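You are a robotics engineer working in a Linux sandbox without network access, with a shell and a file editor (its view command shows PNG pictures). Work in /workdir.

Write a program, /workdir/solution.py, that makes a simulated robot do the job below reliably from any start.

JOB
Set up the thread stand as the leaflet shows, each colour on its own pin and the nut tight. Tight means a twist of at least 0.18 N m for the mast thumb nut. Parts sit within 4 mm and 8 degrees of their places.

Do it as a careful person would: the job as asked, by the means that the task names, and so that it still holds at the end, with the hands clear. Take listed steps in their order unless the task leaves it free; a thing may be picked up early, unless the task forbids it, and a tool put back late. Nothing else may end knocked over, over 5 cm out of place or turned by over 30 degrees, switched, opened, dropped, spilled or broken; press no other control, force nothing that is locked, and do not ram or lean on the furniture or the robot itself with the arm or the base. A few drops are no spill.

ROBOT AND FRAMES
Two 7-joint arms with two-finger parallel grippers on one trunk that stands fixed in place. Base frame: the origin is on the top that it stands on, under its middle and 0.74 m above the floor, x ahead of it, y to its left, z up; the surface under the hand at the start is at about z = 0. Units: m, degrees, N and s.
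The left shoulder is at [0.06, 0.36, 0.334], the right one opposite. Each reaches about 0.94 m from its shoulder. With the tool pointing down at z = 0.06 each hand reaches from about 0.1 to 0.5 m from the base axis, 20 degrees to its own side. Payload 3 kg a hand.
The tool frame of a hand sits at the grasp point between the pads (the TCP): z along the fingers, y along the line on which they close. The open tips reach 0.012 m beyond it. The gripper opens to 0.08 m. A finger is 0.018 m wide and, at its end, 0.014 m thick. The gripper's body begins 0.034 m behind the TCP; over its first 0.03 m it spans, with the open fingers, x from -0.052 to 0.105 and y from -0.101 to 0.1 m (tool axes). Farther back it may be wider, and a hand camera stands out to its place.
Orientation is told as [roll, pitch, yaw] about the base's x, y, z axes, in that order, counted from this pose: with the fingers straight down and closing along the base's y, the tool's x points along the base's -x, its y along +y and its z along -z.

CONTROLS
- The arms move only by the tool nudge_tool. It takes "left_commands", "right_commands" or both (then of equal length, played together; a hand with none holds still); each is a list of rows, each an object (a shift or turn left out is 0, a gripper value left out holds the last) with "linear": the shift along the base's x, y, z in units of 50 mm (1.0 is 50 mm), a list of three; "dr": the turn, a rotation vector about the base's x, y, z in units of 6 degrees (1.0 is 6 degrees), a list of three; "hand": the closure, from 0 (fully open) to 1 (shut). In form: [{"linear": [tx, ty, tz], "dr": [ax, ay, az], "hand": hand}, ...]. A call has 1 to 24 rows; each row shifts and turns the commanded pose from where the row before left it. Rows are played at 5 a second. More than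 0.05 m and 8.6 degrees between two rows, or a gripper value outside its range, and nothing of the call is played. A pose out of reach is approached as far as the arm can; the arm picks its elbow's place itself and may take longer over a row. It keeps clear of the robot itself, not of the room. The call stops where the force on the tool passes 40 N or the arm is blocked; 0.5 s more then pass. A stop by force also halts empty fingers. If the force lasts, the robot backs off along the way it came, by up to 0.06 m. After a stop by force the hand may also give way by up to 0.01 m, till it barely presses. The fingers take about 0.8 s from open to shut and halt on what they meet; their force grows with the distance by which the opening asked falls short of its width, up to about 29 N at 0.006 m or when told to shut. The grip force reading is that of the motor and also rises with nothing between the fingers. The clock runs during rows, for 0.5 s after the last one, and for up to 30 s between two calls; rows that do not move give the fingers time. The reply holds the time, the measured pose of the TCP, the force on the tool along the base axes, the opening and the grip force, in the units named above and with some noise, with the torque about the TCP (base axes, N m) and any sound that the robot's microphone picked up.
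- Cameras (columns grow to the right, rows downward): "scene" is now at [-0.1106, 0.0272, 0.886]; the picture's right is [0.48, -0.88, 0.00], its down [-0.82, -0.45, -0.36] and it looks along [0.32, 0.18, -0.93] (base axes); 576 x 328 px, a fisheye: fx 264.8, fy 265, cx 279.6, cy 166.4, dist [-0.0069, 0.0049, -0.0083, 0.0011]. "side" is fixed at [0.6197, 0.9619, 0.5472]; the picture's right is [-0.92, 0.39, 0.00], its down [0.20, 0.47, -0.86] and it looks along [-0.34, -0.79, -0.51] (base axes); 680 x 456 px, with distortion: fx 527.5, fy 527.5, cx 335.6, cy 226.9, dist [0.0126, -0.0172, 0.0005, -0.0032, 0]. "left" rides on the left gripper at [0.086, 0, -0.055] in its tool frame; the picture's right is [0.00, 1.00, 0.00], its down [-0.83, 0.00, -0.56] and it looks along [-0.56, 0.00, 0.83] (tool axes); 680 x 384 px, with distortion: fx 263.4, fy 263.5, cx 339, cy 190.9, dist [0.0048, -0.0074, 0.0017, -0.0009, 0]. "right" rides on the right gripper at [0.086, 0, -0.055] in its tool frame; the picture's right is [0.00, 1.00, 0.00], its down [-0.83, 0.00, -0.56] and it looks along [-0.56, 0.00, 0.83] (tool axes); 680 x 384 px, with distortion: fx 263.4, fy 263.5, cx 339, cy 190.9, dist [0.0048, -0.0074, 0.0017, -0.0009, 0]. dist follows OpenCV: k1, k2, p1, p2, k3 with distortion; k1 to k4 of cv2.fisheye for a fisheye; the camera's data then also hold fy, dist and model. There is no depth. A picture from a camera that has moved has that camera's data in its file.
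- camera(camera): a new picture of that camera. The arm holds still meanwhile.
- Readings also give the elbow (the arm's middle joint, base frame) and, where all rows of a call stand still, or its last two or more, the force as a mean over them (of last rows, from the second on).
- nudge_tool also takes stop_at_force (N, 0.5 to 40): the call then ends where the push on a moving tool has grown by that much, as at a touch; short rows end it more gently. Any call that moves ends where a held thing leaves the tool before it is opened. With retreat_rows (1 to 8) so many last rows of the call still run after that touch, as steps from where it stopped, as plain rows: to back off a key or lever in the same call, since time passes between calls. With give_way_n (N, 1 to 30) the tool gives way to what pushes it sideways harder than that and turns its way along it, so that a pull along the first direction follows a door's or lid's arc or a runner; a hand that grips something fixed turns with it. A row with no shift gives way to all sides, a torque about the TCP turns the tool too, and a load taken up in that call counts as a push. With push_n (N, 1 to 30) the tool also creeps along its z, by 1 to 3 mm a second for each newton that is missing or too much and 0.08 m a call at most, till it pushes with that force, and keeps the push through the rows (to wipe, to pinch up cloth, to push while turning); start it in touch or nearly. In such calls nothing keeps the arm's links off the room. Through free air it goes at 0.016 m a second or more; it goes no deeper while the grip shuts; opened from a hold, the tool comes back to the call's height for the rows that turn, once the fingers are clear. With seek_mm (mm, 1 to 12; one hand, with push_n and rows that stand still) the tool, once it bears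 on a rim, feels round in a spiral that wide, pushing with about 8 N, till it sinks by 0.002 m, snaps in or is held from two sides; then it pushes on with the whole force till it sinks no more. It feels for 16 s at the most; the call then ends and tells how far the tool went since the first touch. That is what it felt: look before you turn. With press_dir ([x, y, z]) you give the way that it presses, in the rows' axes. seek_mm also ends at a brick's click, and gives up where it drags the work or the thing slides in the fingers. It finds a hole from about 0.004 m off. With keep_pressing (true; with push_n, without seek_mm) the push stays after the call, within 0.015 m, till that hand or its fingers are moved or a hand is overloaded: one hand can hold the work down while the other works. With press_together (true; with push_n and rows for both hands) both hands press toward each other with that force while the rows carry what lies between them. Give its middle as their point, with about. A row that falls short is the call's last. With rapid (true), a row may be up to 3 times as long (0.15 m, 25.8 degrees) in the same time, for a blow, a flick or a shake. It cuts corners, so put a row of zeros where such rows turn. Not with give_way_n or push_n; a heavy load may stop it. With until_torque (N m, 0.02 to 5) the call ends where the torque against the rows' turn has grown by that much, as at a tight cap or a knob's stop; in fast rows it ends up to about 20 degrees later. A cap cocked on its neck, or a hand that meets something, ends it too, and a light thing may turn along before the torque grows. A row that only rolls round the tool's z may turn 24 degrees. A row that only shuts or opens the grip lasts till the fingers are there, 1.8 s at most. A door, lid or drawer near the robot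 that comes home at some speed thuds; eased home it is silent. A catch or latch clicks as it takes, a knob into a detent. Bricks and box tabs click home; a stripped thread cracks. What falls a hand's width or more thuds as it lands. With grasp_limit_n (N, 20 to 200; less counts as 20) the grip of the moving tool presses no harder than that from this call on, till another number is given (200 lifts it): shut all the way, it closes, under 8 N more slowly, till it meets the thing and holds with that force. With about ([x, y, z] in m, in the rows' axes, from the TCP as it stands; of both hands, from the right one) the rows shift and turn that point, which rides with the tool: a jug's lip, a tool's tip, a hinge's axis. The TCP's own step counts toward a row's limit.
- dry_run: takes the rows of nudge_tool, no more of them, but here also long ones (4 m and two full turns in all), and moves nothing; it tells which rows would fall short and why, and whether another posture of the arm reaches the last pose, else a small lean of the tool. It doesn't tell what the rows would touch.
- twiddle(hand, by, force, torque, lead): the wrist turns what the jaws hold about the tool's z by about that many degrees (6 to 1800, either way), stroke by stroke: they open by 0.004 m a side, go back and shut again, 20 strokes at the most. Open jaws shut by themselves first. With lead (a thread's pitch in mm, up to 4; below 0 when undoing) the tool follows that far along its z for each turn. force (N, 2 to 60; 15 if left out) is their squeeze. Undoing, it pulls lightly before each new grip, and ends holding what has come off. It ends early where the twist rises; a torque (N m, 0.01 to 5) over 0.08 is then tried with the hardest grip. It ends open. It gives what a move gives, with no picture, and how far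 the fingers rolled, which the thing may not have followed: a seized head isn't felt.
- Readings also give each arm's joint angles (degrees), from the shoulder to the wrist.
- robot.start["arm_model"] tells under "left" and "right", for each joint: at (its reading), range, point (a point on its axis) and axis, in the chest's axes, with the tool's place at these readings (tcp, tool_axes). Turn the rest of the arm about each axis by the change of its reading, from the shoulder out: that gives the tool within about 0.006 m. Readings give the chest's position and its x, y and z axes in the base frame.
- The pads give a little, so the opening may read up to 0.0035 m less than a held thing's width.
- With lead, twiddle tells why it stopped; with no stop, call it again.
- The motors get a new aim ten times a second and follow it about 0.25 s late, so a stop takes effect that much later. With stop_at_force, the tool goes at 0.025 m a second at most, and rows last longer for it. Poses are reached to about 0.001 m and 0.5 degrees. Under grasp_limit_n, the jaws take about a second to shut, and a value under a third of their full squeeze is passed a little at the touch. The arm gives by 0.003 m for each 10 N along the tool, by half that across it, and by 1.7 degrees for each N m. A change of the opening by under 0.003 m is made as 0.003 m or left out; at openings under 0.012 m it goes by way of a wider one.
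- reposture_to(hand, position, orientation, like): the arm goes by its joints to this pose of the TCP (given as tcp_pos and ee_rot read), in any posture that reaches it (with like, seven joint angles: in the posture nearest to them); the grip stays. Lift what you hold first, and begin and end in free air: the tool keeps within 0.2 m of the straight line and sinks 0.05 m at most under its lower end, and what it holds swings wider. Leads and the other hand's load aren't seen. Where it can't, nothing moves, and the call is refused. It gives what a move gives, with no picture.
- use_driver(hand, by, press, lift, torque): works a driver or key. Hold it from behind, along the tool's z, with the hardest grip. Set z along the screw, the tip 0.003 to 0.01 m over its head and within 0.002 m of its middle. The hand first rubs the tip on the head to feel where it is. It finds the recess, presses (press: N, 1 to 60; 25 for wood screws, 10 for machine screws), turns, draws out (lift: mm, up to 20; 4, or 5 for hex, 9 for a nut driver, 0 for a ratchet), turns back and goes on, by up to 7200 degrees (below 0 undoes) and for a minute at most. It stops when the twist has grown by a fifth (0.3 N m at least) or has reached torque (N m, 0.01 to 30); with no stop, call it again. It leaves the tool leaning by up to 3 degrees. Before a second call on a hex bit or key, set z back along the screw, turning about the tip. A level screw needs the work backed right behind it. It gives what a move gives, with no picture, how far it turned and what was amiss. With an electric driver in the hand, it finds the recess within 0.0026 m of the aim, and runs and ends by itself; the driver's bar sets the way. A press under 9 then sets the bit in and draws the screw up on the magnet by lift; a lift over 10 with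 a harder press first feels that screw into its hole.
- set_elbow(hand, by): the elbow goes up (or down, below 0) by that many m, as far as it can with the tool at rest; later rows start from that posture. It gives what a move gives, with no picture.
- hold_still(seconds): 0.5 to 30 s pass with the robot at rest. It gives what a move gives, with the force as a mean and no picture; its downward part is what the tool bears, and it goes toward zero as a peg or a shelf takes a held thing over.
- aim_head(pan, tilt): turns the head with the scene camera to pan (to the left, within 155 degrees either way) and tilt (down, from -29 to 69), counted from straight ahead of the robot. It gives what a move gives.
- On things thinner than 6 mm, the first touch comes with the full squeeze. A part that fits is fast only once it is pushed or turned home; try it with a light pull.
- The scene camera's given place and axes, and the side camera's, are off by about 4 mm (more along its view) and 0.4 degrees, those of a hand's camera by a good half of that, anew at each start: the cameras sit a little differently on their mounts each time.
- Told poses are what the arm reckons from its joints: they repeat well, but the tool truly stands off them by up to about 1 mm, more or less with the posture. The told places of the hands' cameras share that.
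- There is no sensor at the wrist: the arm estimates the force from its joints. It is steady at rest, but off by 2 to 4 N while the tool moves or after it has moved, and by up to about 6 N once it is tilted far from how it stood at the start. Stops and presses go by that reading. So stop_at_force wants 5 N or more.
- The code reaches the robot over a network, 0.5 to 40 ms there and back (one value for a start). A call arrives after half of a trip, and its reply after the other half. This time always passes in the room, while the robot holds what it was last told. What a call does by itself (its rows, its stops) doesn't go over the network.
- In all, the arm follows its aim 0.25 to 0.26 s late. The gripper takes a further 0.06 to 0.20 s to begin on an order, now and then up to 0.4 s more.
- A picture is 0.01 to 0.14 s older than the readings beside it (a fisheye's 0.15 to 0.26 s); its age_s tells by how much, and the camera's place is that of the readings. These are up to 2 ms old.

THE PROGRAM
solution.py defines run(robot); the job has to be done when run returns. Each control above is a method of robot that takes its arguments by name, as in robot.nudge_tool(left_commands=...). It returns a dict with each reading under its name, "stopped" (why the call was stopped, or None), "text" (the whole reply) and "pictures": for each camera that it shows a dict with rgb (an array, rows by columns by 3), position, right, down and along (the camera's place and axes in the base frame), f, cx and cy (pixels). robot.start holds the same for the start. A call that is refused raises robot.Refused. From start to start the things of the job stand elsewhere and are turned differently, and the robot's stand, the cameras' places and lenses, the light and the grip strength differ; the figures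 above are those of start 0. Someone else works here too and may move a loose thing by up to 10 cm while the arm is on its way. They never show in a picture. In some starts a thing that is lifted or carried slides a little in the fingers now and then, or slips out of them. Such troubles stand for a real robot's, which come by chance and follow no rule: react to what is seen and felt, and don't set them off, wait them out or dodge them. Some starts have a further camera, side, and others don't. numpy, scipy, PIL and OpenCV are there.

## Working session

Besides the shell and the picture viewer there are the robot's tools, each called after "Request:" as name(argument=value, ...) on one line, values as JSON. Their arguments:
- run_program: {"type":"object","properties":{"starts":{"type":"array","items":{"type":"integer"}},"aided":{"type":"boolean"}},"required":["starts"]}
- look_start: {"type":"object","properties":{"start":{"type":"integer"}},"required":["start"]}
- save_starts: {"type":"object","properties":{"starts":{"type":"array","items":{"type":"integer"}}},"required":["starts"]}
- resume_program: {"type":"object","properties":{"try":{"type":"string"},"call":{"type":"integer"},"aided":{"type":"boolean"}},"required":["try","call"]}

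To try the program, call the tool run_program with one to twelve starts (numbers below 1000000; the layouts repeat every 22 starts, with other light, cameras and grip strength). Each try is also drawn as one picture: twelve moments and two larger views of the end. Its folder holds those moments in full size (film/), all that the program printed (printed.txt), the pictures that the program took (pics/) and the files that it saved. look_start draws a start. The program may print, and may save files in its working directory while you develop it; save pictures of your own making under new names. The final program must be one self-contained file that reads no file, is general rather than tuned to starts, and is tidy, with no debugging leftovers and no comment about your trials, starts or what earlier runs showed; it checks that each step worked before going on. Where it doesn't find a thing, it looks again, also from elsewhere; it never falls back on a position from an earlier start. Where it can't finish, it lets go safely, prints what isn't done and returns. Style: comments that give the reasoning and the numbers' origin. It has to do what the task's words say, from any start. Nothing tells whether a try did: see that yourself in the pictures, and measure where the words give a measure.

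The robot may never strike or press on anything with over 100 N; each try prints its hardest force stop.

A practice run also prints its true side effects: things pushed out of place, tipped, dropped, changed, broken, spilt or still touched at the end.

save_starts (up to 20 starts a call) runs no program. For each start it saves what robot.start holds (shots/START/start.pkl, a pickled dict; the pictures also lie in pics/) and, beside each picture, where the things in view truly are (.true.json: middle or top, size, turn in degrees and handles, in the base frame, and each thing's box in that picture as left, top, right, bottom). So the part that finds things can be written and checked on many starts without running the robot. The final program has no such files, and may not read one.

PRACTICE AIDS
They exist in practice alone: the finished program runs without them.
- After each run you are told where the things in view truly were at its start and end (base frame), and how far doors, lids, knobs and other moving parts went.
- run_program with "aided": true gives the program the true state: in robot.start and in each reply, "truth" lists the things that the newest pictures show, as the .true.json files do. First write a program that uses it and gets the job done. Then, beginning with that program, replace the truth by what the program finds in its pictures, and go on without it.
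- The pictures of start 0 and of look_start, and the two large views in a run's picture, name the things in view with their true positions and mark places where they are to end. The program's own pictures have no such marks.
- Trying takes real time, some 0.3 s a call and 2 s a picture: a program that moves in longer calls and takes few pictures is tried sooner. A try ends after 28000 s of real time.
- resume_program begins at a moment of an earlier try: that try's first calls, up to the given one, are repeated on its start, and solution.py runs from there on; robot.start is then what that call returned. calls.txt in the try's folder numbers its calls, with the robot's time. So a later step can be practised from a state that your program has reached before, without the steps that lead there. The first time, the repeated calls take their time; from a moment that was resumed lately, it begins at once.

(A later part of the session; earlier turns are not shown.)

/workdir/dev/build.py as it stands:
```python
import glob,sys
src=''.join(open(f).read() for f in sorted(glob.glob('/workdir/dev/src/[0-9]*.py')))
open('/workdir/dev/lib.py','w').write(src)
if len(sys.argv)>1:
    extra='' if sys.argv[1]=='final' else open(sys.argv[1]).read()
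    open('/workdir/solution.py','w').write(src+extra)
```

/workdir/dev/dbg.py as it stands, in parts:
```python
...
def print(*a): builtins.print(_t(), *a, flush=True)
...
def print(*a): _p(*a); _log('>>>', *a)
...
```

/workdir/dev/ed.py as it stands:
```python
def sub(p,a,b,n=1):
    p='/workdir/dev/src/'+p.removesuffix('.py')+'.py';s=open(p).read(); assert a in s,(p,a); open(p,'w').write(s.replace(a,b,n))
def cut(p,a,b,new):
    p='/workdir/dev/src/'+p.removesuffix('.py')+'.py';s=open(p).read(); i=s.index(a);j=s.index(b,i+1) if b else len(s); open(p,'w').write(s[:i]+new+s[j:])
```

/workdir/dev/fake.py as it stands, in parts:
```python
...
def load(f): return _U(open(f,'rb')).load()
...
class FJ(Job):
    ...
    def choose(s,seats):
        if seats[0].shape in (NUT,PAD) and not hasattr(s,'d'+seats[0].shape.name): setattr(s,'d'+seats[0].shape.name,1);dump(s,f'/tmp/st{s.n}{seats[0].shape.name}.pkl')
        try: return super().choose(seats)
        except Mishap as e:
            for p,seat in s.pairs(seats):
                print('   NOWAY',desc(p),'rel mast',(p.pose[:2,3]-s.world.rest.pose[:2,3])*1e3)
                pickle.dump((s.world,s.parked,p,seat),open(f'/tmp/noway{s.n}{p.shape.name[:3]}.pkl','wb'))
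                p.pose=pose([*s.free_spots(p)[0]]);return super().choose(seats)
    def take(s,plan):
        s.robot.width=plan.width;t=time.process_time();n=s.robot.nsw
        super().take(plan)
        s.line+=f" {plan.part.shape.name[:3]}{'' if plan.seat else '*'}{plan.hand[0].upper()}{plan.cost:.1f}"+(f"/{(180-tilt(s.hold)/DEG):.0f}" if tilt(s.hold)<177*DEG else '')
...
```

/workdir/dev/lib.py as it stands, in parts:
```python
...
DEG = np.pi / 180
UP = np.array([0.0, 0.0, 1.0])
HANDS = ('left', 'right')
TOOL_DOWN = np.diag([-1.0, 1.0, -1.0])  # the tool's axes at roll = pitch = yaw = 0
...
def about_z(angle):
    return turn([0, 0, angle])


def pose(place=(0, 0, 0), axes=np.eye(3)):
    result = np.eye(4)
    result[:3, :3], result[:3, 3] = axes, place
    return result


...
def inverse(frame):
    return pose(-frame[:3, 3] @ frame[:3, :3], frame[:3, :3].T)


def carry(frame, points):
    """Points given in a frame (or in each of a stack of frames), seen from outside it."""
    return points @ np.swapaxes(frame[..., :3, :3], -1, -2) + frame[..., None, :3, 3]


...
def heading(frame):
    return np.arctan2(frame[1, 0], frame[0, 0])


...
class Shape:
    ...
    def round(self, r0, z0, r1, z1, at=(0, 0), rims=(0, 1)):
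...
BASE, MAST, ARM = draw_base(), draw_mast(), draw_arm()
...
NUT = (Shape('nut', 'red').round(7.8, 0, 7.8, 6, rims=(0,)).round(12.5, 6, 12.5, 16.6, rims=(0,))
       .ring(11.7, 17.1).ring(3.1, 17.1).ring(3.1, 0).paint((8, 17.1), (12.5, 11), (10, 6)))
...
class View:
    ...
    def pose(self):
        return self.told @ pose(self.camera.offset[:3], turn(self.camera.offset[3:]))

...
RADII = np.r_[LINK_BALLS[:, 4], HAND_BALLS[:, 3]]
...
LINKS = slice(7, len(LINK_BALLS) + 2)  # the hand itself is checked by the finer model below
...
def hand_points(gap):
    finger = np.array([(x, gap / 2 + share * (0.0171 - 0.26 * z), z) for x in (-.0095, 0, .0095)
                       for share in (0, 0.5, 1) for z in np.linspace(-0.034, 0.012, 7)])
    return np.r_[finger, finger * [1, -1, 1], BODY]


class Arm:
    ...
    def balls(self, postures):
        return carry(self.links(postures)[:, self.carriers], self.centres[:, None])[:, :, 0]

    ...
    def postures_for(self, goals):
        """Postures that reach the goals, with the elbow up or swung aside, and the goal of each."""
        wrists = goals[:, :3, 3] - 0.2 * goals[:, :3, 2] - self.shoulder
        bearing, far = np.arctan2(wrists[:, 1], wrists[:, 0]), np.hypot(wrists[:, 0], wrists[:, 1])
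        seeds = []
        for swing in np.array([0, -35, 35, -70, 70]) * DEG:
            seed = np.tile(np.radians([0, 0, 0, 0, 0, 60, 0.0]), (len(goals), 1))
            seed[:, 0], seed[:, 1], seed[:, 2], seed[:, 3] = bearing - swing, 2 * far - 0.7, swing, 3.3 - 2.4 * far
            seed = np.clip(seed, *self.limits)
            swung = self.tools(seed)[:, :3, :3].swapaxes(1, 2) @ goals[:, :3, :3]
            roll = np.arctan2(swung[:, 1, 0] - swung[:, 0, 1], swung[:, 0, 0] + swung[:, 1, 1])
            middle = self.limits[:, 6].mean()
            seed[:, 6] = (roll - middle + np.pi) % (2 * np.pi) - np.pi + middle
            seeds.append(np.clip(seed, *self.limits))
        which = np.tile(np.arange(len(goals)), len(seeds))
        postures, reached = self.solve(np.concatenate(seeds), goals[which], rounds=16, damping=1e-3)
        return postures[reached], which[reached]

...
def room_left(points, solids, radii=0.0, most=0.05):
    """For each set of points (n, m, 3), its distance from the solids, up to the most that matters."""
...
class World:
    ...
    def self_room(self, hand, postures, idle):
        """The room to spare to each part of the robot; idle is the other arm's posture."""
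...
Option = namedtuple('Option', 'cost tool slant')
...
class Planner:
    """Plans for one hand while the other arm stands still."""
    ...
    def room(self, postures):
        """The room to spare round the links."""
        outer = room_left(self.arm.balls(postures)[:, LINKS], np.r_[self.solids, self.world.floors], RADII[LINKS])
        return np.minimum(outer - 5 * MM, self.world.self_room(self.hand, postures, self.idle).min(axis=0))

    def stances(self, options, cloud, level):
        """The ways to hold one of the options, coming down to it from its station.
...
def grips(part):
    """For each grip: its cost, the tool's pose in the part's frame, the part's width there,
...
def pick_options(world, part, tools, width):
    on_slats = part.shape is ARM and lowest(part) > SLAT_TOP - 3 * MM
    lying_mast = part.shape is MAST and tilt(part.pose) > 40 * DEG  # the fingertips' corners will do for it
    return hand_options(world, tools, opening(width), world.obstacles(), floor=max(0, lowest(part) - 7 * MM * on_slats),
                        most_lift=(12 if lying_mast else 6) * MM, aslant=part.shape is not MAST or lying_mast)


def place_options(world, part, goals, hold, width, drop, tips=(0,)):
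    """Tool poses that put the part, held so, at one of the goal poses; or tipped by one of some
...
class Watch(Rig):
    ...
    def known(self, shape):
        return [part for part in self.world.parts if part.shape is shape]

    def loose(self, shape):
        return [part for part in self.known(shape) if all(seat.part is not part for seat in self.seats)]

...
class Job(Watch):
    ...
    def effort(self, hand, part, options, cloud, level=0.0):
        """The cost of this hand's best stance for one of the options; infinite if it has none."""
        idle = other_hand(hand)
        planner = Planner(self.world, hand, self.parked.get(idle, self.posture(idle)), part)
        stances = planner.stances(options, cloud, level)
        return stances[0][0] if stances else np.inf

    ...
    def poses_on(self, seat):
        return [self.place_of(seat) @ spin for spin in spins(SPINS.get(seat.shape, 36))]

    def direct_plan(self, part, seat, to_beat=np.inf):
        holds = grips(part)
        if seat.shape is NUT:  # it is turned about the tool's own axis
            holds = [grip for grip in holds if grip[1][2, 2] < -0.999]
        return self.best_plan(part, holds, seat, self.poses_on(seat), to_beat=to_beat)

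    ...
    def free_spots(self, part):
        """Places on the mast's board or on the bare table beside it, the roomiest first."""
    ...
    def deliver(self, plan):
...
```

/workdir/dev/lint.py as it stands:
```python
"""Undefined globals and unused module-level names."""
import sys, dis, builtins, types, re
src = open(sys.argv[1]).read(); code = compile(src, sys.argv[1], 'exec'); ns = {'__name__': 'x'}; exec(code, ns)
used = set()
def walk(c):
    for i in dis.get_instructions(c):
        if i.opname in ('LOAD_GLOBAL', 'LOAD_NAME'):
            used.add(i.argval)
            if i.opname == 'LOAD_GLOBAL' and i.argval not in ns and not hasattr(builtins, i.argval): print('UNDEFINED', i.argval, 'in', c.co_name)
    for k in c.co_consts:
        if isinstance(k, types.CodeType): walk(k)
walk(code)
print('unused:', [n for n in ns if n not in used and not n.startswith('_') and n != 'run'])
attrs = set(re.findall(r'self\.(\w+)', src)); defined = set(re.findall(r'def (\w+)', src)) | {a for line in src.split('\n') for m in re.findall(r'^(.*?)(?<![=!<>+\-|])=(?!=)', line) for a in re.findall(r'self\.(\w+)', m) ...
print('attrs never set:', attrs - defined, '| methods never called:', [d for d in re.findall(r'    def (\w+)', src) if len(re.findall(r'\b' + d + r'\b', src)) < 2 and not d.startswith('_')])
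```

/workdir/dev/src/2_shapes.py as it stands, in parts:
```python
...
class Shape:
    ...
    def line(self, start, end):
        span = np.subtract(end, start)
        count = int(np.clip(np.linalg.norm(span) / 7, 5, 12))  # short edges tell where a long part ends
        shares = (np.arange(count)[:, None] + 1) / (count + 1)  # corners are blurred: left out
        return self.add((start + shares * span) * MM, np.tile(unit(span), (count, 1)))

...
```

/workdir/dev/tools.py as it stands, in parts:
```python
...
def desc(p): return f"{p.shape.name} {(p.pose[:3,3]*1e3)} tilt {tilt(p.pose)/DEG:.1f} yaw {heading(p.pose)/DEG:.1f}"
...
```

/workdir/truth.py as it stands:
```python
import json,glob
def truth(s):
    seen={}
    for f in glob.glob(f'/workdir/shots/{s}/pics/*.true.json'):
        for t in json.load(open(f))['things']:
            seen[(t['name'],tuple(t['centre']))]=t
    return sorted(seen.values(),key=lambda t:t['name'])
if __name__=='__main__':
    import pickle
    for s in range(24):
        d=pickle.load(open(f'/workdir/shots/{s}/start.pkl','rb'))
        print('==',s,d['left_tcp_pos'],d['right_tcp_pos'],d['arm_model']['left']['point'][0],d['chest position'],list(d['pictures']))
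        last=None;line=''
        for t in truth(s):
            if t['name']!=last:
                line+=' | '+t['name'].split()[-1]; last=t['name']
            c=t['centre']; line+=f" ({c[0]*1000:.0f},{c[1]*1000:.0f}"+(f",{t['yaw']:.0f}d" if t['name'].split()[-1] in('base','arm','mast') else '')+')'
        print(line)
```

```bash
cd /workdir/dev; cat src/9b_job.py; cat fake.py; cat dbg.py
```

```text
# ------------------------------------------------------------------- the job

HOVER = 0.012  # a part is aimed from this far over its pin
# Where to try, in units of a seat's play along the tool's x and y. The camera judges x worst.
MISSES = [(0, 0), (1, 0), (-1, 0), (2, 0), (-2, 0), (0, 1), (0, -1)]
LET_FALL = 6 * MM  # the most that a part is let fall onto the table
GOOD_ENOUGH = 3.3  # the cost of a plan that needs no bettering
TWIST, LEAST_TWIST = 0.3, 0.22  # N m: asked for, and accepted; the job wants 0.18

Plan = namedtuple('Plan', 'cost way hand part width takes seat goals tips')


class Unfinished(Exception):
    """The job can't go on."""


class Job(Watch):
    def __init__(self, robot):
        super().__init__(robot)
        self.tried = Counter()  # a way that has failed gives way to others
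        self.tight = False

    # ---- choosing what to do

    def effort(self, hand, part, options, cloud, level=0.0):
        """The cost of this hand's best stance for one of the options; infinite if it has none."""
        idle = other_hand(hand)
        planner = Planner(self.world, hand, self.parked.get(idle, self.posture(idle)), part)
        stances = planner.stances(options, cloud, level)
        return stances[0][0] if stances else np.inf

    def best_plan(self, part, holds, seat, goals, tips=(0,), to_beat=np.inf):
        """The cheapest way to take the part in one of the holds and put it at one of the goal poses."""
        best, (drop, level) = None, (seat.drop, goals[0][2, 3] + seat.entry) if seat else (LET_FALL, 0)
        for cost, hold, width, tools in holds:
            if cost + 1 > to_beat:
                break
            takes = pick_options(self.world, part, tools, width)
            puts = takes and place_options(self.world, part, goals, hold, width, drop, tips)
            cloud = np.r_[hand_points(width)[::5], carry(inverse(hold), part.shape.bulk)]
            for hand in HANDS if puts else ():
                way = part.shape, *np.round(part.middle[:2] / 0.04), hand, round(cost, 2), width
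                across = ramp(part.middle[1] * (1 if hand == 'right' else -1), 0.05, 0.35)  # into the other arm's half
                total = cost + 1.5 * self.tried[way] + 0.3 * (hand != self.hand) + 3 * across
                if total < to_beat:
                    total += self.effort(hand, part, takes, cloud)
                if total < to_beat:
                    total += self.effort(hand, part, puts, cloud, level)
                if total < to_beat:
                    best, to_beat = Plan(total, way, hand, part, width, takes, seat, goals, tips), total
        return best

    def poses_on(self, seat):
        return [self.place_of(seat) @ spin for spin in spins(SPINS.get(seat.shape, 36))]

    def direct_plan(self, part, seat, to_beat=np.inf):
        holds = grips(part)
        if seat.shape is NUT:  # it is turned about the tool's own axis
            holds = [grip for grip in holds if grip[1][2, 2] < -0.999]
        return self.best_plan(part, holds, seat, self.poses_on(seat), to_beat=to_beat)

    def pairs(self, seats):
        """Which loose parts may go to which of these seats."""
        parts = self.loose(seats[0].shape)
        if seats[0].shape is not CONE:
            return [(part, seats[0]) for part in parts]
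        which, where = linear_sum_assignment([[thread_misfit(part, seat.name) for seat in seats] for part in parts])
        return [(parts[index], seats[other]) for index, other in zip(which, where)]

    def choose(self, seats):
        """The easiest part first: that clears the way for the others."""
        best = None
        for part, seat in self.pairs(seats):
            best = self.direct_plan(part, seat, best.cost if best else np.inf) or best
            if best and best.cost < GOOD_ENOUGH:
                break
        for part, seat in self.pairs(seats):
            best = best or self.staging_plan(part, seat)
        if best is None:
            raise Mishap(f'no way is found to take a {seats[0].shape.name}')
        return best

    def free_spots(self, part):
        """Places on the mast's board or on the bare table beside it, the roomiest first."""
        base, board = self.known(BASE)[0], self.world.floors[1:]
        spots = np.array([(x, y, 0.0) for x in np.arange(0.2, 0.53, 0.02)
                          for y in np.arange(self.world.rest.pose[1, 3] - 0.08, base.pose[1, 3] + 0.05, 0.02)])
        off_board = plane_distances(spots, board)[:, 0, [0, 1, 3, 4]].max(axis=1)
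        spots[:, 2] = np.where(off_board < 0, BOARD_TOP, 0)
        spots = spots[abs(off_board) > part.shape.radius + 0.01]
        room = plane_distances(spots + UP * 4 * MM, self.world.obstacles(part)).max(axis=2).min(axis=1)
        order = np.argsort(-np.minimum(room, 0.1) + 0.1 * np.hypot(spots[:, 0] - 0.38, spots[:, 1]))
        chosen = []
        for spot in spots[order][room[order] > part.shape.radius + 0.015]:
            if all(np.linalg.norm(spot - other) > 0.05 for other in chosen):
                chosen.append(spot)
        return chosen[:6]

    def staging_plan(self, part, seat):
        """A part that no one grip brings to its seat is first put down elsewhere: stood up, or from
        its head onto its side, if it can be, and else as it lies, in the open."""
        spots, lying = self.free_spots(part), part.pose
        for spot in spots:
            if tilt(lying) > 150 * DEG and part.shape in FALLEN:
                sides = [shifted(side, spot) for side in resting_poses(part.shape, FALLEN[part.shape][:1])]
                plan = self.best_plan(part, grips(part), None, [side @ spin for side in sides[::2] for spin in spins(2)])
            else:
                part.pose = pose(spot)
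                onward = self.direct_plan(part, seat)
                part.pose = lying
                plan = onward and self.best_plan(part, grips(part), None, standing_poses(spot), TIPS.get(part.shape, (0,)))
            if plan:
                return plan
        for spot in spots:
            if np.linalg.norm((spot - part.middle)[:2]) > 0.04:
                plan = self.best_plan(part, any_grips(part), None, lying_poses(part, spot))
                if plan:
                    return plan
        return None

    # ---- taking and putting

    def take(self, plan):
        """Look from the station and again from just over the part, so that a part that is being
        moved shows as two pictures that disagree; then grip it and lift it."""
        part, planned = plan.part, plan.part.pose
        top = carry(planned, part.shape.bulk)[:, 2].max()
        self.use(plan.hand)
        self.set_gap(opening(plan.width))
        hold = inverse(planned) @ self.approach(plan.takes, level=top)
        views, above = [], self.tool
        for last in (False, True):
            if not views or not inside(carry(self.tool, LENS[None]), self.world.cloths)[0]:
                views.append(self.look())
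                self.watch(views[-1])
            others = self.in_view(part)
            if distance(part.pose, planned) < 6 * MM:
                settle(part, views, others, self.world)
                newest, shown = support(part, views[-1:], others, slack=2)
                if part.score < GONE or (shown > 0.3 and newest < GONE / 2):
                    self.world.forget(part)
                    raise Mishap(f'a {part.shape.name} is not where it was')
            tool = part.pose @ hold
            room = room_left(carry(leg(self.tool, tool, 0.015), self.cloud), self.world.obstacles(part)).min()
            if distance(part.pose, planned) > 6 * MM or angle_between(part.pose[:3, 2], planned[:3, 2]) > 6 * DEG or room < 0:
                raise Mishap(f'things have changed round a {part.shape.name}')
            goal = tool if last else between(tool, above, ramp(top + 0.024, tool[2, 3], above[2, 3]))
            if not self.feel_to(goal, 0.01) and distance(self.tool, goal) > 3 * MM:
                raise Mishap(f'the hand met something on its way down to a {part.shape.name}')
        self.set_gap(0)
        if abs(self.gap - plan.width) > 0.25 * plan.width + 3 * MM:
            self.release(opening(plan.width))
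            raise Mishap(f'the jaws did not get hold of a {part.shape.name}')
        self.load, self.grasp = part, centred(part.shape, inverse(part.pose) @ self.tool)
        self.hold = self.grasp
        if not self.feel_to(shifted(self.tool, above[:3, 3] - tool[:3, 3]), force=20):
            raise Mishap(f'the {part.shape.name} does not come free')

    def put_down(self, goals, tips):
        part, width = self.load, self.gap
        tool = self.approach(place_options(self.world, part, goals, self.hold, width, LET_FALL, tips))
        view = self.look()
        view.screens = np.r_[view.screens, part.solids()]
        self.watch(view)
        if room_left(carry(leg(self.tool, tool, 0.015), self.cloud), self.world.obstacles(part)).min() < 0:
            raise Mishap('the spot is no longer free')
        self.feel_to(shifted(tool, UP * 0.015))
        self.feel_to(shifted(tool, -UP * 2 * MM), 2 * MM)
        self.release(opening(width))
        if tilt(part.pose) < 30 * DEG:  # it falls square onto its foot
            part.pose = levelled(part.pose)
        part.pose = shifted(part.pose, UP * (lowest(Part(part.shape, goals[0])) + SAG - lowest(part)))
        self.feel_to(shifted(self.tool, UP * 0.03))

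    def aimed(self, seat, end, height, miss=(0, 0)):
        """The tool pose that holds the load at a height over its seat; end tells how it is turned."""
        tool = self.carrier(seat).pose @ at_height(end, seat.local[2, 3] + height) @ self.hold
        across = tool[:3, 1] * [1, 1, 0]
        return shifted(tool, seat.play * (miss[0] * np.cross(UP, across) + miss[1] * across))

    def look_from_aside(self, seat):
        """The load hides its pin, so the first picture is taken from a step aside."""
        here, solids = self.tool, self.world.obstacles(self.load)
        asides = [shifted(here, here[:3, 1] * [1, 1, 0] * step) for step in (0.03, -0.03, 0.015, -0.015, 0)]
        room = room_left(carry(np.array(asides), self.cloud), solids)
        self.feel_to(asides[np.minimum(room, 0.01).argmax()])
        view = self.look_at_load()
        self.watch(view)
        self.track(seat, [view])
        self.feel_to(here)
        return view

    def aim(self, seat, end, aside):
        """Hover over the pin till a picture shows load and pin in line."""
        for _ in range(4):
            hover = self.aimed(seat, end, seat.entry + HOVER)
            if np.linalg.norm((hover - self.tool)[:2, 3]) > 0.015:
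                raise Mishap(f'the seat of the {seat.name} has moved')
            if not self.feel_to(at_height(hover, max(hover[2, 3], self.tool[2, 3]))) or not self.feel_to(hover):
                raise Mishap(f'the {seat.name} met something over its seat')
            self.track(seat, [aside, self.look_at_load()])
            if distance(self.aimed(seat, end, seat.entry + HOVER), self.tool) < 2 * MM:
                return
        raise Mishap(f'the {seat.name} does not come to rest over its seat')

    def height_over(self, seat):
        return (inverse(self.place_of(seat)) @ self.load.pose)[2, 3]

    def lower(self, seat, height, step, **options):
        """Go along the seat's axis till the load is at this height over it."""
        shift = self.place_of(seat)[:3, 2] * (height - self.height_over(seat))
        self.move(leg(self.tool, shifted(self.tool, shift), step), **options)

    def thread(self, seat, end, miss):
        """Lower the load onto its pin, as far as the hand can follow. False if it has met the rim instead."""
        self.feel_to(self.aimed(seat, end, seat.entry + 3 * MM, miss), 3 * MM)
        self.lower(seat, seat.entry - 5 * MM, 2 * MM, stop_at_force=TOUCH)
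        if seat.shape is NUT:
            return self.start_thread(seat)
        least = end[2, 3] - seat.local[2, 3]
        for options in ({'stop_at_force': TOUCH}, {'stop_at_force': 12, 'give_way_n': 3}):  # if it binds, the pin guides the hand
            if least + 2 * MM < self.height_over(seat) < seat.entry - 2 * MM:
                self.lower(seat, least - MM, 4 * MM, **options)
        return self.height_over(seat) < least + 4 * MM

    def start_thread(self, seat):
        """A light push while it turns centres the nut on the stud's tip and starts the thread."""
        spare = self.world.arms[self.hand].limits[1, 6] - self.posture(self.hand)[6] - 15 * DEG
        rows = int(np.clip(spare / (12 * DEG), 1, 20))
        self.nudge([{'dr': [0, 0, -2]}] * rows, push_n=5)
        if self.height_over(seat) < seat.entry - seat.lead:
            return True
        self.lower(seat, seat.entry + HOVER, 0.01, stop_at_force=TOUCH)
        self.nudge([{'dr': [0, 0, 2]}] * rows)
        return False

    def bring(self, seat, width):
        """Take the load to its seat and lower it on."""
        part = self.load
        options = place_options(self.world, part, self.poses_on(seat), self.hold, width, seat.drop)
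        wound_back = (lambda posture: posture[6]) if seat.shape is NUT else None
        tool = self.approach(options, level=self.place_of(seat)[2, 3] + seat.entry, extra_cost=wound_back)
        end = inverse(self.carrier(seat).pose) @ tool @ inverse(self.hold)
        aside = self.look_from_aside(seat)
        for miss in MISSES:
            self.aim(seat, end, aside)
            if self.thread(seat, end, miss):
                return
            print(f'The {seat.name} has met the rim of its seat.')
        self.feel_to(shifted(self.tool, UP * HOVER))
        raise Mishap(f'the {seat.name} does not go on')

    def put_on(self, seat, width):
        part = self.load
        try:
            self.bring(seat, width)
        except Mishap as mishap:
            if self.load or np.linalg.norm((part.pose - self.place_of(seat))[:2, 3]) > 0.008 or seat.shape is NUT:
                raise
            print(f'It may have fallen into place: {mishap}.')
            self.world.parts.append(self.world.lost.pop(part.shape))
        self.release(opening(width))
        seat.part = part
        if seat.shape is NUT:
            self.tighten(seat)
        self.check(seat)

    def tighten(self, seat):
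        """Run the nut down stroke by stroke, with the tool on the stud's axis, up to the twist."""
        place = self.place_of(seat)
        height = (inverse(place) @ seat.part.pose)[2, 3] + GRIPS[NUT][0][0] * MM
        self.feel_to(pose(place[:3, 3] + height * place[:3, 2], self.tool[:3, :3]))
        for _ in range(8):  # a call makes about 2.5 turns, and the stud has 6 left
            stopped = self.call('twiddle', hand=self.hand, by=1800, lead=1.0, torque=TWIST) or ''
            slipping = re.search(r'at about ([0-9.]+) N m', stopped)
            self.tight = 'rose to the torque' in stopped or bool(slipping) and float(slipping[1]) >= LEAST_TWIST
            if self.tight or 'nothing' in stopped:
                break
        self.set_gap(0.05)

    def check(self, seat):
        """Draw the hand off and see that the part is home; if not, it counts as loose again."""
        part, place = seat.part, self.place_of(seat)
        part.pose = place
        top = place[2, 3] + max(seat.entry, part.shape.height)
        self.feel_to(at_height(self.tool, max(self.tool[2, 3], top + 0.024)), force=12)
        views = [self.look()]
        self.track(seat, views)
        if not self.sits(seat, views):
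            views += self.views_round(place[:3, 3], 0.22)
            self.track(seat, views)
            if not self.sits(seat, views):
                seat.part = None
                if part.score < FOUND:
                    self.world.forget(part)
                raise Mishap(f'the {seat.name} is not home')

    # ---- the whole

    def set_aside(self):
        """Put the load down on a free spot: standing if the grip allows it, or else as it hangs."""
        part = self.load
        spots = self.free_spots(part)
        for goals, tips in ([(standing_poses(spot), TIPS.get(part.shape, (0,))) for spot in spots]
                            + [(lying_poses(part, spot), (0,)) for spot in spots]):
            try:
                self.put_down(goals, tips)
            except Mishap as mishap:
                print(f'Elsewhere: {mishap}.')
            if not self.load:
                return
        raise Unfinished(f'there is nowhere to put the {part.shape.name}')

    def deliver(self, plan):
        for tries_left in (2, 1, 0):
            try:
                return self.put_on(plan.seat, plan.width) if plan.seat else self.put_down(plan.goals, plan.tips)
            except Mishap as mishap:
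                if not self.load or not tries_left:
                    raise
                print(f'Once more: {mishap}.')
        return None

    def do_step(self, seats):
        for _ in range(6 + 4 * len(seats)):
            wanting = [seat for seat in seats if seat.part is None]
            if not wanting:
                return
            try:
                self.world.margins[:] = MARGINS
                shape = wanting[0].shape
                self.hunt(shape, len(wanting) if shape is CONE else 1)  # the colours are told apart by comparing them
                plan = self.choose(wanting)
                self.tried[plan.way] += 1
                self.take(plan)
                self.deliver(plan)
            except Mishap as mishap:
                print(f'Once more: {mishap}.')
                if self.load:
                    self.set_aside()
        if any(seat.part is None for seat in seats):
            raise Unfinished('the tries are used up')

    def do(self):
        self.survey()
        for seats in self.steps:
            self.do_step(seats)

    def finish(self):
        """Let go of any load, get both hands clear, and say what isn't done."""
        for action in (self.set_aside, self.park):
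            try:
                if self.load or action == self.park:
                    action()
            except (Unfinished, Mishap) as reason:
                print(f'At the end: {reason}.')
        left = [seat.name for seat in self.seats if seat.part is None] + ['tightening the nut'] * (not self.tight)
        print(f'Not done: {", ".join(left)}.' if left else 'The thread stand is set up, and its nut is tight.')


def run(robot):
    job = Job(robot)
    try:
        job.do()
    except (Unfinished, Mishap) as reason:
        print(f'Stopping: {reason}.')
    job.finish()
"""Kinematic stand-in for the robot + perfect perception: tests planning only."""
from tools import *
import lib
from truth import truth
SH={s.name:s for s in (BASE,MAST,ARM,PAD,HOLDER,CONE,SPACER,NUT)}
class _P(pickle.Pickler):
    def persistent_id(s,o): return o.name if isinstance(o,Shape) and o.name in SH else None
class _U(pickle.Unpickler):
    def persistent_load(s,i): return SH[i]
    def find_class(s,m,n): return super().find_class('fake' if m=='__main__' else m,n)
def dump(o,f): _P(open(f,'wb')).dump(o)
def load(f): return _U(open(f,'rb')).load()
class Fake:
    class Refused(Exception): pass
    def __init__(s,n):
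        s.start=pickle.load(open(f'/workdir/shots/{n}/start.pkl','rb'));s.w=World(s.start);s.r=dict(s.start);s.log=[]
        s.q={h:np.radians(s.r[h+'_joint angles'])*s.w.arms[h].signs for h in HANDS};s.nsw=0;s.calls=0
    def tool(s,h): return pose(s.r[h+'_tcp_pos'],Rotation.from_euler('xyz',s.r[h+'_ee_rot'],degrees=True).as_matrix()@TOOL_DOWN)
    def put(s,h,T):
        s.r=dict(s.r);s.r['stopped']=None;s.r[h+'_tcp_pos']=T[:3,3];s.r[h+'_ee_rot']=Rotation.from_matrix(T[:3,:3]@TOOL_DOWN).as_euler('xyz',degrees=True)
        s.r[h+'_joint angles']=np.degrees(s.q[h]*s.w.arms[h].signs);s.calls+=1;return s.r
    def nudge_tool(s,**k):
        h='left' if 'left_commands' in k else 'right';T=s.tool(h);rows=k[h+'_commands'];assert len(rows)<=24
        for r in rows:
            d=np.array(r.get('linear',[0,0,0]))*.05;w=np.array(r.get('dr',[0,0,0]))*6*DEG
            assert np.linalg.norm(d)<=.05 and (np.linalg.norm(w)<8.6*DEG or 'push_n' in k),r
            T=pose(T[:3,3]+d,turn(w)@T[:3,:3]);q,ok=s.w.arms[h].solve(s.q[h][None],T,rounds=4);s.q[h]=q[0]
            if not ok[0] and np.linalg.norm(s.w.arms[h].tools(q)[0][:3,3]-T[:3,3])>.002: print('   !! unreachable',h,T[:3,3]*1e3,np.degrees(q[0]))
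            if 'hand' in r: s.r=dict(s.r);s.r[h+'_finger_gap']=.08*(1-r['hand']) if r['hand']<1 else s.width
        if 'push_n' in k: T=shifted(T,-UP*.004)
        return s.put(h,T)
    def hold_still(s,seconds): return s.r
    def twiddle(s,**k): return dict(s.r,stopped='rose to the torque')
    def dry_run(s,**k): return {'text':'ok'}
    def reposture_to(s,hand,position,orientation,like):
        s.q[hand]=np.radians(like)*s.w.arms[hand].signs;s.nsw+=1;return s.put(hand,s.w.arms[hand].tools(s.q[hand][None])[0])
class FJ(Job):
    def __init__(s,n):
        super().__init__(Fake(n));s.n=n;s.lay=[Part(SH[a],p) for a,p in pickle.load(open(f'/tmp/lay{n%22}.pkl','rb')) if a!='mast']
        m=[t for t in truth(n%22) if 'mast' in t['name']][0];s.lay.append(Part(MAST,pose([*m['centre'][:2],.008],about_z(m['yaw']*DEG))))
        for p in s.lay:
            p.score=1
            if tilt(p.pose)<14*DEG: p.pose=levelled(p.pose)
        s.line=''
    def look(s):
        class V: camera=s.cameras[s.hand];screens=np.zeros((0,18,4))
        return V()
    def find(s,shape,views,area=None):
        if not s.known(shape): s.world.parts+=[p for p in s.lay if p.shape is shape]
        for p in s.known(shape): p.pose=shifted(p.pose,-UP*min(0,room_left(carry(p.pose[None],p.shape.bulk),s.world.floors)[0]))
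    def calibrate(s,v): pass
    def watch(s,v): pass
    def track(s,a,b): pass
    def look_at_load(s): return s.look()
    def sits(s,a,b): return True
    def choose(s,seats):
        if seats[0].shape in (NUT,PAD) and not hasattr(s,'d'+seats[0].shape.name): setattr(s,'d'+seats[0].shape.name,1);dump(s,f'/tmp/st{s.n}{seats[0].shape.name}.pkl')
        try: return super().choose(seats)
        except Mishap as e:
            for p,seat in s.pairs(seats):
                print('   NOWAY',desc(p),'rel mast',(p.pose[:2,3]-s.world.rest.pose[:2,3])*1e3)
                pickle.dump((s.world,s.parked,p,seat),open(f'/tmp/noway{s.n}{p.shape.name[:3]}.pkl','wb'))
                p.pose=pose([*s.free_spots(p)[0]]);return super().choose(seats)
    def take(s,plan):
        s.robot.width=plan.width;t=time.process_time();n=s.robot.nsw
        super().take(plan)
        s.line+=f" {plan.part.shape.name[:3]}{'' if plan.seat else '*'}{plan.hand[0].upper()}{plan.cost:.1f}"+(f"/{(180-tilt(s.hold)/DEG):.0f}" if tilt(s.hold)<177*DEG else '')
lib.settle=lambda *a,**k:(1,1);lib.support=lambda *a,**k:(1,1)
import builtins
lib.print=lambda t:None if t.endswith('is on.') else builtins.print('  ',t)
if __name__=='__main__':
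  for n in map(int,sys.argv[1:]):
    t=time.process_time();j=FJ(n)
    try: j.do();j.park()
    except (Mishap,Unfinished) as e: print('  FAIL',e)
    print(n,j.line,'| swings',j.robot.nsw,'calls',j.robot.calls,f'{time.process_time()-t:.0f}s',flush=True)


# ======== DEBUG ========
import pickle, time, builtins, traceback
np.set_printoptions(precision=1, suppress=True, linewidth=200)
_J = []
def _t(): return f"[{_J[0].readings['time_s']:6.1f} {time.process_time():4.0f} c{_N[0]} p{_N[1]}]"
_N = [0, 0]
def print(*a): builtins.print(_t(), *a, flush=True)
def _log(*a):
    with open('log.txt', 'a') as f: builtins.print(_t(), *a, file=f)
_p = print
def print(*a): _p(*a); _log('>>>', *a)
def _d(p): return f"{p.shape.name} {p.pose[:3,3]*1e3} tilt {tilt(p.pose)/DEG:.1f} yaw {heading(p.pose)/DEG:.1f} s{p.score:.2f}"
def _rooms(s, qs): return ((s.world.self_room(s.hand, qs, s.posture(other_hand(s.hand))).min(axis=1)+s.world.margins-MARGINS)*1e3).round()
def _keep(s, q, what):
    with open('postures.pkl', 'ab') as f: pickle.dump((s.hand, q, s.posture(other_hand(s.hand)), s.gap, what), f)
_call = Rig.call
def call(s, control, **k):
    t = s.readings['time_s']; q = s.posture(s.hand); _N[0] += 1
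    try: r = _call(s, control, **k)
    except Mishap as e:
        like = np.radians(k['like']) * s.world.arms[s.hand].signs if 'like' in k else q
        _log('REFUSED', control, s.hand, str(e)[25:], np.array(k.get('position', [0]))*1e3, 'q', np.degrees(like).round(), 'rooms', _rooms(s, strides(q, like, .2))); _keep(s, like, 'refused'); raise
    x = ''
    if control == 'reposture_to':
        like = np.radians(k['like']) * s.world.arms[s.hand].signs
        x = f"dq {np.degrees(like-q).round()} err {np.degrees(abs(like-s.posture(s.hand)).max()):.1f} rooms {_rooms(s, strides(q, like, .2))}"
    else: x = ' '.join(f'{a}={b}' for a, b in k.items() if 'commands' not in a)
    R = s.readings; _keep(s, s.posture(s.hand), 'ok')
    if 'short' in R['text'] or 'reach' in R['text']: _log('SHORT', 'q', np.degrees(s.posture(s.hand)).round(), _rooms(s, s.posture(s.hand)[None]), [l for l in R['text'].split('\n') if 'short' in l or 'reach' in l]); _keep(s, s.posture(s.hand), 'short')
    _log(f"  {control[:5]} {s.hand[0]} {R['time_s']-t:.1f}s {s.tool[:3,3]*1e3} {np.array(R[s.hand+'_ee_rot'])} F{np.array(R[s.hand+'_ft_force'])} gap {s.gap*1e3:.1f} {x}", (r or '')[:200 if control == 'twiddle' else 70], *re.findall(r'heard.*', R['text']))
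    return r
Rig.call = call
_look = Rig.look
def look(s):
    rep = s.robot.camera(camera=s.hand); _N[1] += 1; _N[0] += 1
    pic = rep['pictures'][s.hand]
    v = View(pic, s.cameras[s.hand], s.tool, s.gap); v.n = _N[1]
    with open('looks.pkl', 'ab') as f:
        pickle.dump(dict(n=_N[1], hand=s.hand, tool=s.tool, gap=s.gap, offset=v.camera.offset, gains=v.camera.gains, pic={a: b for a, b in pic.items() if a != 'rgb'},
                     parts=[(p.shape.name, p.pose, p is s.load) for p in s.world.parts], hold=s.hold, truth=rep.get('truth')), f)
    _log('  look', _N[1]); s._truth = rep.get('truth')
    return v
Rig.look = look
def _err(s, p):
    ts = [t for t in (s._truth or []) if p.shape.name.split()[-1] == t['name'].split()[-1]]
    if not ts: return ''
    m = p.middle if p.shape is not BASE else p.pose[:3, 3] + UP * .045
    t = min(ts, key=lambda t: np.linalg.norm(m - t['centre']))
    return f"ERR {(m - t['centre'])*1e3} tt {t['tilt']} ty {t['yaw']}"
def _wrap(cls, name, after):
    old = getattr(cls, name)
    def new(s, *a, **k):
        r = old(s, *a, **k); after(s, r, *a); return r
    setattr(cls, name, new)
_wrap(Watch, 'survey', lambda s, r: [_log('SURVEY', _d(p), np.median(p.tints, axis=0)*100 if p.tints else '') for p in s.world.parts] and print('survey', len(s.world.parts), 'parts'))
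_wrap(Watch, 'calibrate', lambda s, r, v: v and _log('CAL', v[0].camera.offset[:3]*1e3, v[0].camera.offset[3:]/DEG*10, _d(s.known(BASE)[0])))
_wrap(Watch, 'track', lambda s, r, seat, v: _log('TRACK', [x.n for x in v], _d(s.known(BASE)[0]), _err(s, s.known(BASE)[0]), '|', _d(s.known(MAST)[0]) + _err(s, s.known(MAST)[0]) if seat.carrier is MAST else ''))
_wrap(Watch, 'look_at_load', lambda s, r: _log('LOAD', r.n, f'{s.load.score:.2f}', 'hold', s.hold[:3,3]*1e3, turn_of(s.hold[:3,:3].T @ s._h0[:3,:3])/DEG, 'moved', (inverse(s.hold)[:3,3]-inverse(s._h0)[:3,3])*1e3, _err(s, s.load)))
_wrap(Watch, 'sits', lambda s, r, seat, v: _log('SITS', r, [x.n for x in v], _d(seat.part), 'off', (inverse(s.place_of(seat)) @ _F[0])[:3,3]*1e3, _err(s, seat.part)))
_wrap(Job, 'choose', lambda s, r, seats: _log('PLAN', r.hand, _d(r.part), '->', r.seat.name if r.seat else 'STAGE', f'cost {r.cost:.1f}'))
_wrap(Job, 'thread', lambda s, r, seat, *a: _log('THREAD', r, f'height {s.height_over(seat)*1e3:.1f} entry {seat.entry*1e3:.0f}'))
def _took(s, r, plan): s._h0 = s.hold; _log('TOOK', _d(s.load), f'gap {s.gap*1e3:.1f} lean {180-tilt(s.hold)/DEG:.0f}')
_wrap(Job, 'take', _took)
_watch = Watch.watch
def watch(s, v):
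    b = [(p, p.pose) for p in s.world.parts]; _watch(s, v)
    for p, T in b:
        if distance(p.pose, T) > 1e-4 and p is not s.load: _log('MOVED', _d(p), f'by {distance(p.pose, T)*1e3:.0f}')
Watch.watch = watch
_F = [None]; _bf = best_fit
def best_fit(part, *a, **k):
    r = _bf(part, *a, **k); _F[0] = part.pose; return r
_init = Rig.__init__
def init(s, robot): _init(s, robot); _J[:] = [s]
Rig.__init__ = init
_run = run
def run(robot):
    try: _run(robot)
    except Exception: print(traceback.format_exc())
    print('END')
```

```bash
cd /workdir/dev; export OMP_NUM_THREADS=1; python3 build.py; python3 lint.py lib.py; cat t14.py | head -50; cat > /tmp/a.py <<'EOF'
from fake import *
j=load('/tmp/st16nut.pkl')
seat=j.seats[-1]; p=j.loose(NUT)[0]
print(desc(p),'base',desc(j.known(BASE)[0]),'rest',j.world.rest.pose[:3,3])
print('hand',j.hand,{h:np.degrees(q).round() for h,q in j.parked.items()})
holds=[g for g in grips(p) if g[1][2,2]<-.999]
for cost,hold,width,tools in holds:
    takes=pick_options(j.world,p,tools,width); puts=place_options(j.world,p,j.poses_on(seat),hold,width,0)
    cloud=np.r_[hand_points(width)[::5],carry(inverse(hold),p.shape.bulk)]
    print(len(takes),len(puts))
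    for h in HANDS: print(h,j.effort(h,p,takes,cloud),j.effort(h,p,puts,cloud,j.poses_on(seat)[0][2,3]+seat.entry))
print([ (s*1e3).round() for s in j.free_spots(p)])
EOF
PYTHONPATH=$PYTHONPATH:. python3 /tmp/a.py
```

```text
unused: ['heading']
attrs never set: set() | methods never called: []
from fake import *
def why(w,hand,idle,solids,q):
    arm,other=w.arms[hand],w.arms[other_hand(hand)];b=arm.balls(q[None])[0];o=other.balls(idle[None])[0];d={}
    def put(name,g,i0): i,k=np.unravel_index(g.argmin(),g.shape);d[f'{name}({i+i0},{k})']=g.min()
    put('self',cdist(b[WRIST],b[TRUNK])-RADII[WRIST,None]-RADII[TRUNK]-OWN_BODY,17);put('other',cdist(b[MOVING],o)-RADII[MOVING,None]-RADII-OTHER_ARM,2)
    put('body',plane_distances(b[7:],w.body).max(2)-RADII[7:,None]-OWN_BODY+.004,7);put('room',plane_distances(b[LINKS],np.r_[solids,w.floors]).max(2)-RADII[LINKS,None]-.005,7)
    k=min(d,key=d.get);return '%s %.0f'%(k,d[k]*1e3)
def diag(w,parked,part,options,label):
    tools=[o.tool for o in options];out=f'{label} n={len(tools)}'
    for hand in HANDS if tools else ():
        idle=parked[other_hand(hand)];pl=Planner(w,hand,idle,part);ps,wh=pl.arm.postures_for(np.array(tools))
        if len(ps)==0: out+=f' | {hand} noIK';continue
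        room=pl.room(ps);k=room.argmax();st=pl.stances(options,hand_points(.05),0)
        out+=f' | {hand} ik={len(ps)} {why(w,hand,idle,pl.solids,ps[k])} st={len(st)}'
    return out
def load(f):
    w0,parked,p,seat=pickle.load(open(f,'rb'));j=FJ(int(re.findall(r'\d+',f)[-1]));w=j.world
    w.parts=[Part(SH[x.shape.name],x.pose) for x in w0.parts];p=w.parts[[x is p for x in w0.parts].index(True)];w.furnish(Part(MAST,w0.rest.pose));j.parked=parked
    return j,p,[s for s in j.seats if s.name==seat.name][0]
if __name__=='__main__':
  for f in sys.argv[1:]:
    j,p,seat=load(f'/tmp/noway{f}.pkl');w=j.world
    print(f,desc(p),'rel',(p.pose[:2,3]-w.rest.pose[:2,3])*1e3)
    t=time.process_time();pl=j.direct_plan(p,seat) or j.staging_plan(p,seat)
    if pl: print('   OK',pl.hand,pl.cost,pl.seat and pl.seat.name,'%.0fs'%(time.process_time()-t));continue
    for cost,hold,width,tools in grips(p)+(any_grips(p) if tilt(p.pose)>1 else []):
        o=pick_options(w,p,tools,width)
        if o: print('  ',diag(w,j.parked,p,o,f'h{hold[2,3]*1e3:.0f} lean {np.degrees(np.arctan2(-hold[0,2],-hold[2,2])):.0f}'))
    if p.shape is NUT and tilt(p.pose)<1:
        c,hold,width,_=grips(p)[0];print(desc(j.known(BASE)[0]),diag(w,j.parked,p,place_options(w,p,j.poses_on(seat),hold,width,0),'PUT'))
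nut [ 304.8 -463.6    8. ] tilt 0.0 yaw -0.0 base base [ 356.  -151.4   -2.4] tilt 0.0 yaw 0.0 rest [ 0.5 -0.4  0. ]
hand left {'right': array([-24., -34.,  -0., 156.,  -0.,  58., -24.]), 'left': array([ 24., -34.,  -0., 156.,  -0.,  58.,  24.])}
21 36
left inf 2.1792604811976283e-09
right inf 0.28090604192596785
[array([ 360., -365.,    8.]), array([ 300., -365.,    8.]), array([ 240., -365.,    8.]), array([ 360., -425.,    8.]), array([ 300., -425.,    8.]), array([ 240., -425.,    8.])]
```

```bash
cd /workdir/dev; export OMP_NUM_THREADS=1; cat > /tmp/a.py <<'EOF'
from fake import *
j=load('/tmp/st16nut.pkl')
seat=j.seats[-1]; p=j.loose(NUT)[0]
cost,hold,width,tools=[g for g in grips(p) if g[1][2,2]<-.999][0]
takes=pick_options(j.world,p,tools,width)
pl=Planner(j.world,'right',j.parked['left'],p)
ps,wh=pl.arm.postures_for(np.array([o.tool for o in takes]))
print(len(ps))
r=j.world.self_room('right',ps,j.parked['left']); outer=room_left(pl.arm.balls(ps)[:,LINKS],np.r_[pl.solids,j.world.floors],RADII[LINKS])-.005
for k in np.argsort(-pl.room(ps))[:6]: print(np.degrees(ps[k]).round(),(r[:,k]*1e3).round(),outer[k]*1e3,heading(takes[wh[k]].tool)/DEG)
print(np.degrees(pl.arm.limits))
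for i in range(4):
    plan=j.choose([seat]);print(desc(plan.part),plan.hand,plan.cost,plan.seat, plan.goals[0][:3,3]*1e3)
    j.tried[plan.way]+=1;j.take(plan);j.deliver(plan);print(j.line[-30:],desc(p))
    if seat.part: break
EOF
PYTHONPATH=$PYTHONPATH:. python3 /tmp/a.py
```

```text
0
[[-164.  -99. -164.    6. -164.  -33. -209.]
 [ 164.   99.  164.  174.  164.  179.  119.]]
nut [ 304.8 -463.6    8. ] tilt 0.0 yaw -0.0 right 7.150689732022608 None [ 360. -365.    8.]
R5.3/20 guiL6.9/10 nut*R7.2/20 nut [ 360. -365.    9.] tilt 0.0 yaw -30.0
nut [ 360. -365.    9.] tilt 0.0 yaw -30.0 right 7.828088524946218 None [ 300. -365.    8.]
6.9/10 nut*R7.2/20 nut*R7.8/20 nut [ 300. -365.    9.] tilt 0.0 yaw 150.0
nut [ 300. -365.    9.] tilt 0.0 yaw 150.0 right 7.616075378150447 None [ 360. -365.    8.]
7.2/20 nut*R7.8/20 nut*R7.6/32 nut [ 360. -365.    9.] tilt 0.0 yaw -60.0
nut [ 360. -365.    9.] tilt 0.0 yaw -60.0 right 7.827068971811904 None [ 300. -365.    8.]
7.8/20 nut*R7.6/32 nut*R7.8/20 nut [ 300. -365.    9.] tilt 0.0 yaw 150.0
```

```bash
cd /workdir/dev; export OMP_NUM_THREADS=1; cat > /tmp/a.py <<'EOF'
from fake import *
j=load('/tmp/st16nut.pkl')
seat=j.seats[-1]; p=j.loose(NUT)[0]
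arm=j.world.arms['right']
for r in (.2,.24,.265,.28,.3,.32,.35):
    T=np.array([pose([.06+r,-.36,.024],about_z(a*DEG)@TOOL_DOWN) for a in range(0,360,30)])
    ps,wh=arm.postures_for(T)
    rm=j.world.self_room('right',ps,j.parked['left']).min(0) if len(ps) else np.zeros(0)
    print(r,len(ps),(rm>0).sum(),np.degrees(ps[rm.argmax()]).round() if len(ps) else '',rm.max(initial=-1)*1e3)
for spot in j.free_spots(p):
  for z in (0,.001):
    p.pose=pose(spot+UP*z); pl=j.direct_plan(p,seat); print(spot*1e3,z,pl and (pl.hand,pl.cost))
EOF
PYTHONPATH=$PYTHONPATH:. python3 /tmp/a.py
```

```text
0.2 0 0  -1000.0
0.24 0 0  -1000.0
0.265 0 0  -1000.0
0.28 20 20 [ -5.  15.  15. 171.  37.  -6.  93.] 52.00000000000001
0.3 52 52 [  0.  14.   0. 170.   0.  -4.   0.] 52.00000000000001
0.32 52 52 [  0.  15.   0. 167.   0.  -2.   0.] 52.00000000000001
0.35 52 52 [  0.  17.   0. 162.   0.   1.   0.] 52.00000000000001
[ 360. -365.    8.] 0 None
[ 360. -365.    8.] 0.001 None
[ 300. -365.    8.] 0 None
[ 300. -365.    8.] 0.001 None
[ 240. -365.    8.] 0 None
[ 240. -365.    8.] 0.001 None
[ 360. -425.    8.] 0 None
[ 360. -425.    8.] 0.001 None
[ 300. -425.    8.] 0 None
[ 300. -425.    8.] 0.001 None
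[ 240. -425.    8.] 0 None
[ 240. -425.    8.] 0.001 None
```

```bash
cd /workdir/dev; export OMP_NUM_THREADS=1; python3 - <<'EOF'
from ed import *
sub('5_arm','''        """Postures that reach the goals, with the elbow up or swung aside, and the goal of each."""''','''        """Postures that reach the goals, and the goal of each. The elbow is up or swung aside; or
        the forearm is twisted, which lets the hand come nearer to the shoulder."""''')
sub('5_arm','''        for swing in np.array([0, -35, 35, -70, 70]) * DEG:
            seed = np.tile(np.radians([0, 0, 0, 0, 0, 60, 0.0]), (len(goals), 1))''','''        for swing, twist in [(0, 0), (-35, 0), (35, 0), (-70, 0), (70, 0), (-25, -75), (25, 75)]:
            seed, swing = np.tile(np.radians([0, 0, 0, 0, twist, 10 if twist else 60, 0]), (len(goals), 1)), swing * DEG''')
EOF
python3 build.py; cat > /tmp/a.py <<'EOF'
from fake import *
j=load('/tmp/st16nut.pkl')
seat=j.seats[-1]; p=j.loose(NUT)[0]
arm=j.world.arms['right']
pl=Planner(j.world,'right',j.parked['left'],p)
for r in (.2,.22,.24,.265,.28,.3,.32,.35):
    T=np.array([pose([.06+r,-.36,.024],about_z(a*DEG)@TOOL_DOWN) for a in range(0,360,30)])
    ps,wh=arm.postures_for(T)
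    rm=j.world.self_room('right',ps,j.parked['left']).min(0) if len(ps) else np.zeros(0)
    st=pl.stances([Option(0,t,UP) for t in T],hand_points(.036),0)
    print(r,len(ps),(rm>0).sum(),np.degrees(ps[rm.argmax()]).round() if len(ps) else '',rm.max(initial=-1)*1e3,len(st),st and (round(st[0][0],1),np.degrees(st[0][2]).round()))
x=j.direct_plan(p,seat);print(x and (x.hand,x.cost))
for spot in j.free_spots(p):
    p.pose=pose(spot); pl=j.direct_plan(p,seat); print(spot*1e3,pl and (pl.hand,pl.cost))
EOF
PYTHONPATH=$PYTHONPATH:. python3 /tmp/a.py
```

```text
0.2 20 18 [ 21.  16.  -2. 165. 131.   1.  69.] 47.87012362480164 0 []
0.22 0 0  -1000.0 0 []
0.24 0 0  -1000.0 0 []
0.265 2 1 [ -12.   16.   26.  171.   53.   -9. -190.] 52.00000000000001 0 []
0.28 42 42 [ -5.  15.  15. 171.  37.  -6.  93.] 52.00000000000001 0 []
0.3 72 72 [  0.  14.   0. 170.   0.  -4.   0.] 52.00000000000001 0 []
0.32 72 72 [  0.  15.   0. 167.   0.  -2.   0.] 52.00000000000001 28 (np.float64(1.1), array([ -42.,  -28.,   51.,  168.,   38.,   36., -146.]))
0.35 72 72 [  0.  17.   0. 162.   0.   1.   0.] 52.00000000000001 36 (np.float64(0.9), array([ -49.,  -23.,   57.,  163.,   35.,   35., -144.]))
None
[ 360. -365.    8.] None
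[ 300. -365.    8.] None
[ 240. -365.    8.] None
[ 360. -425.    8.] None
[ 300. -425.    8.] None
[ 240. -425.    8.] None
```

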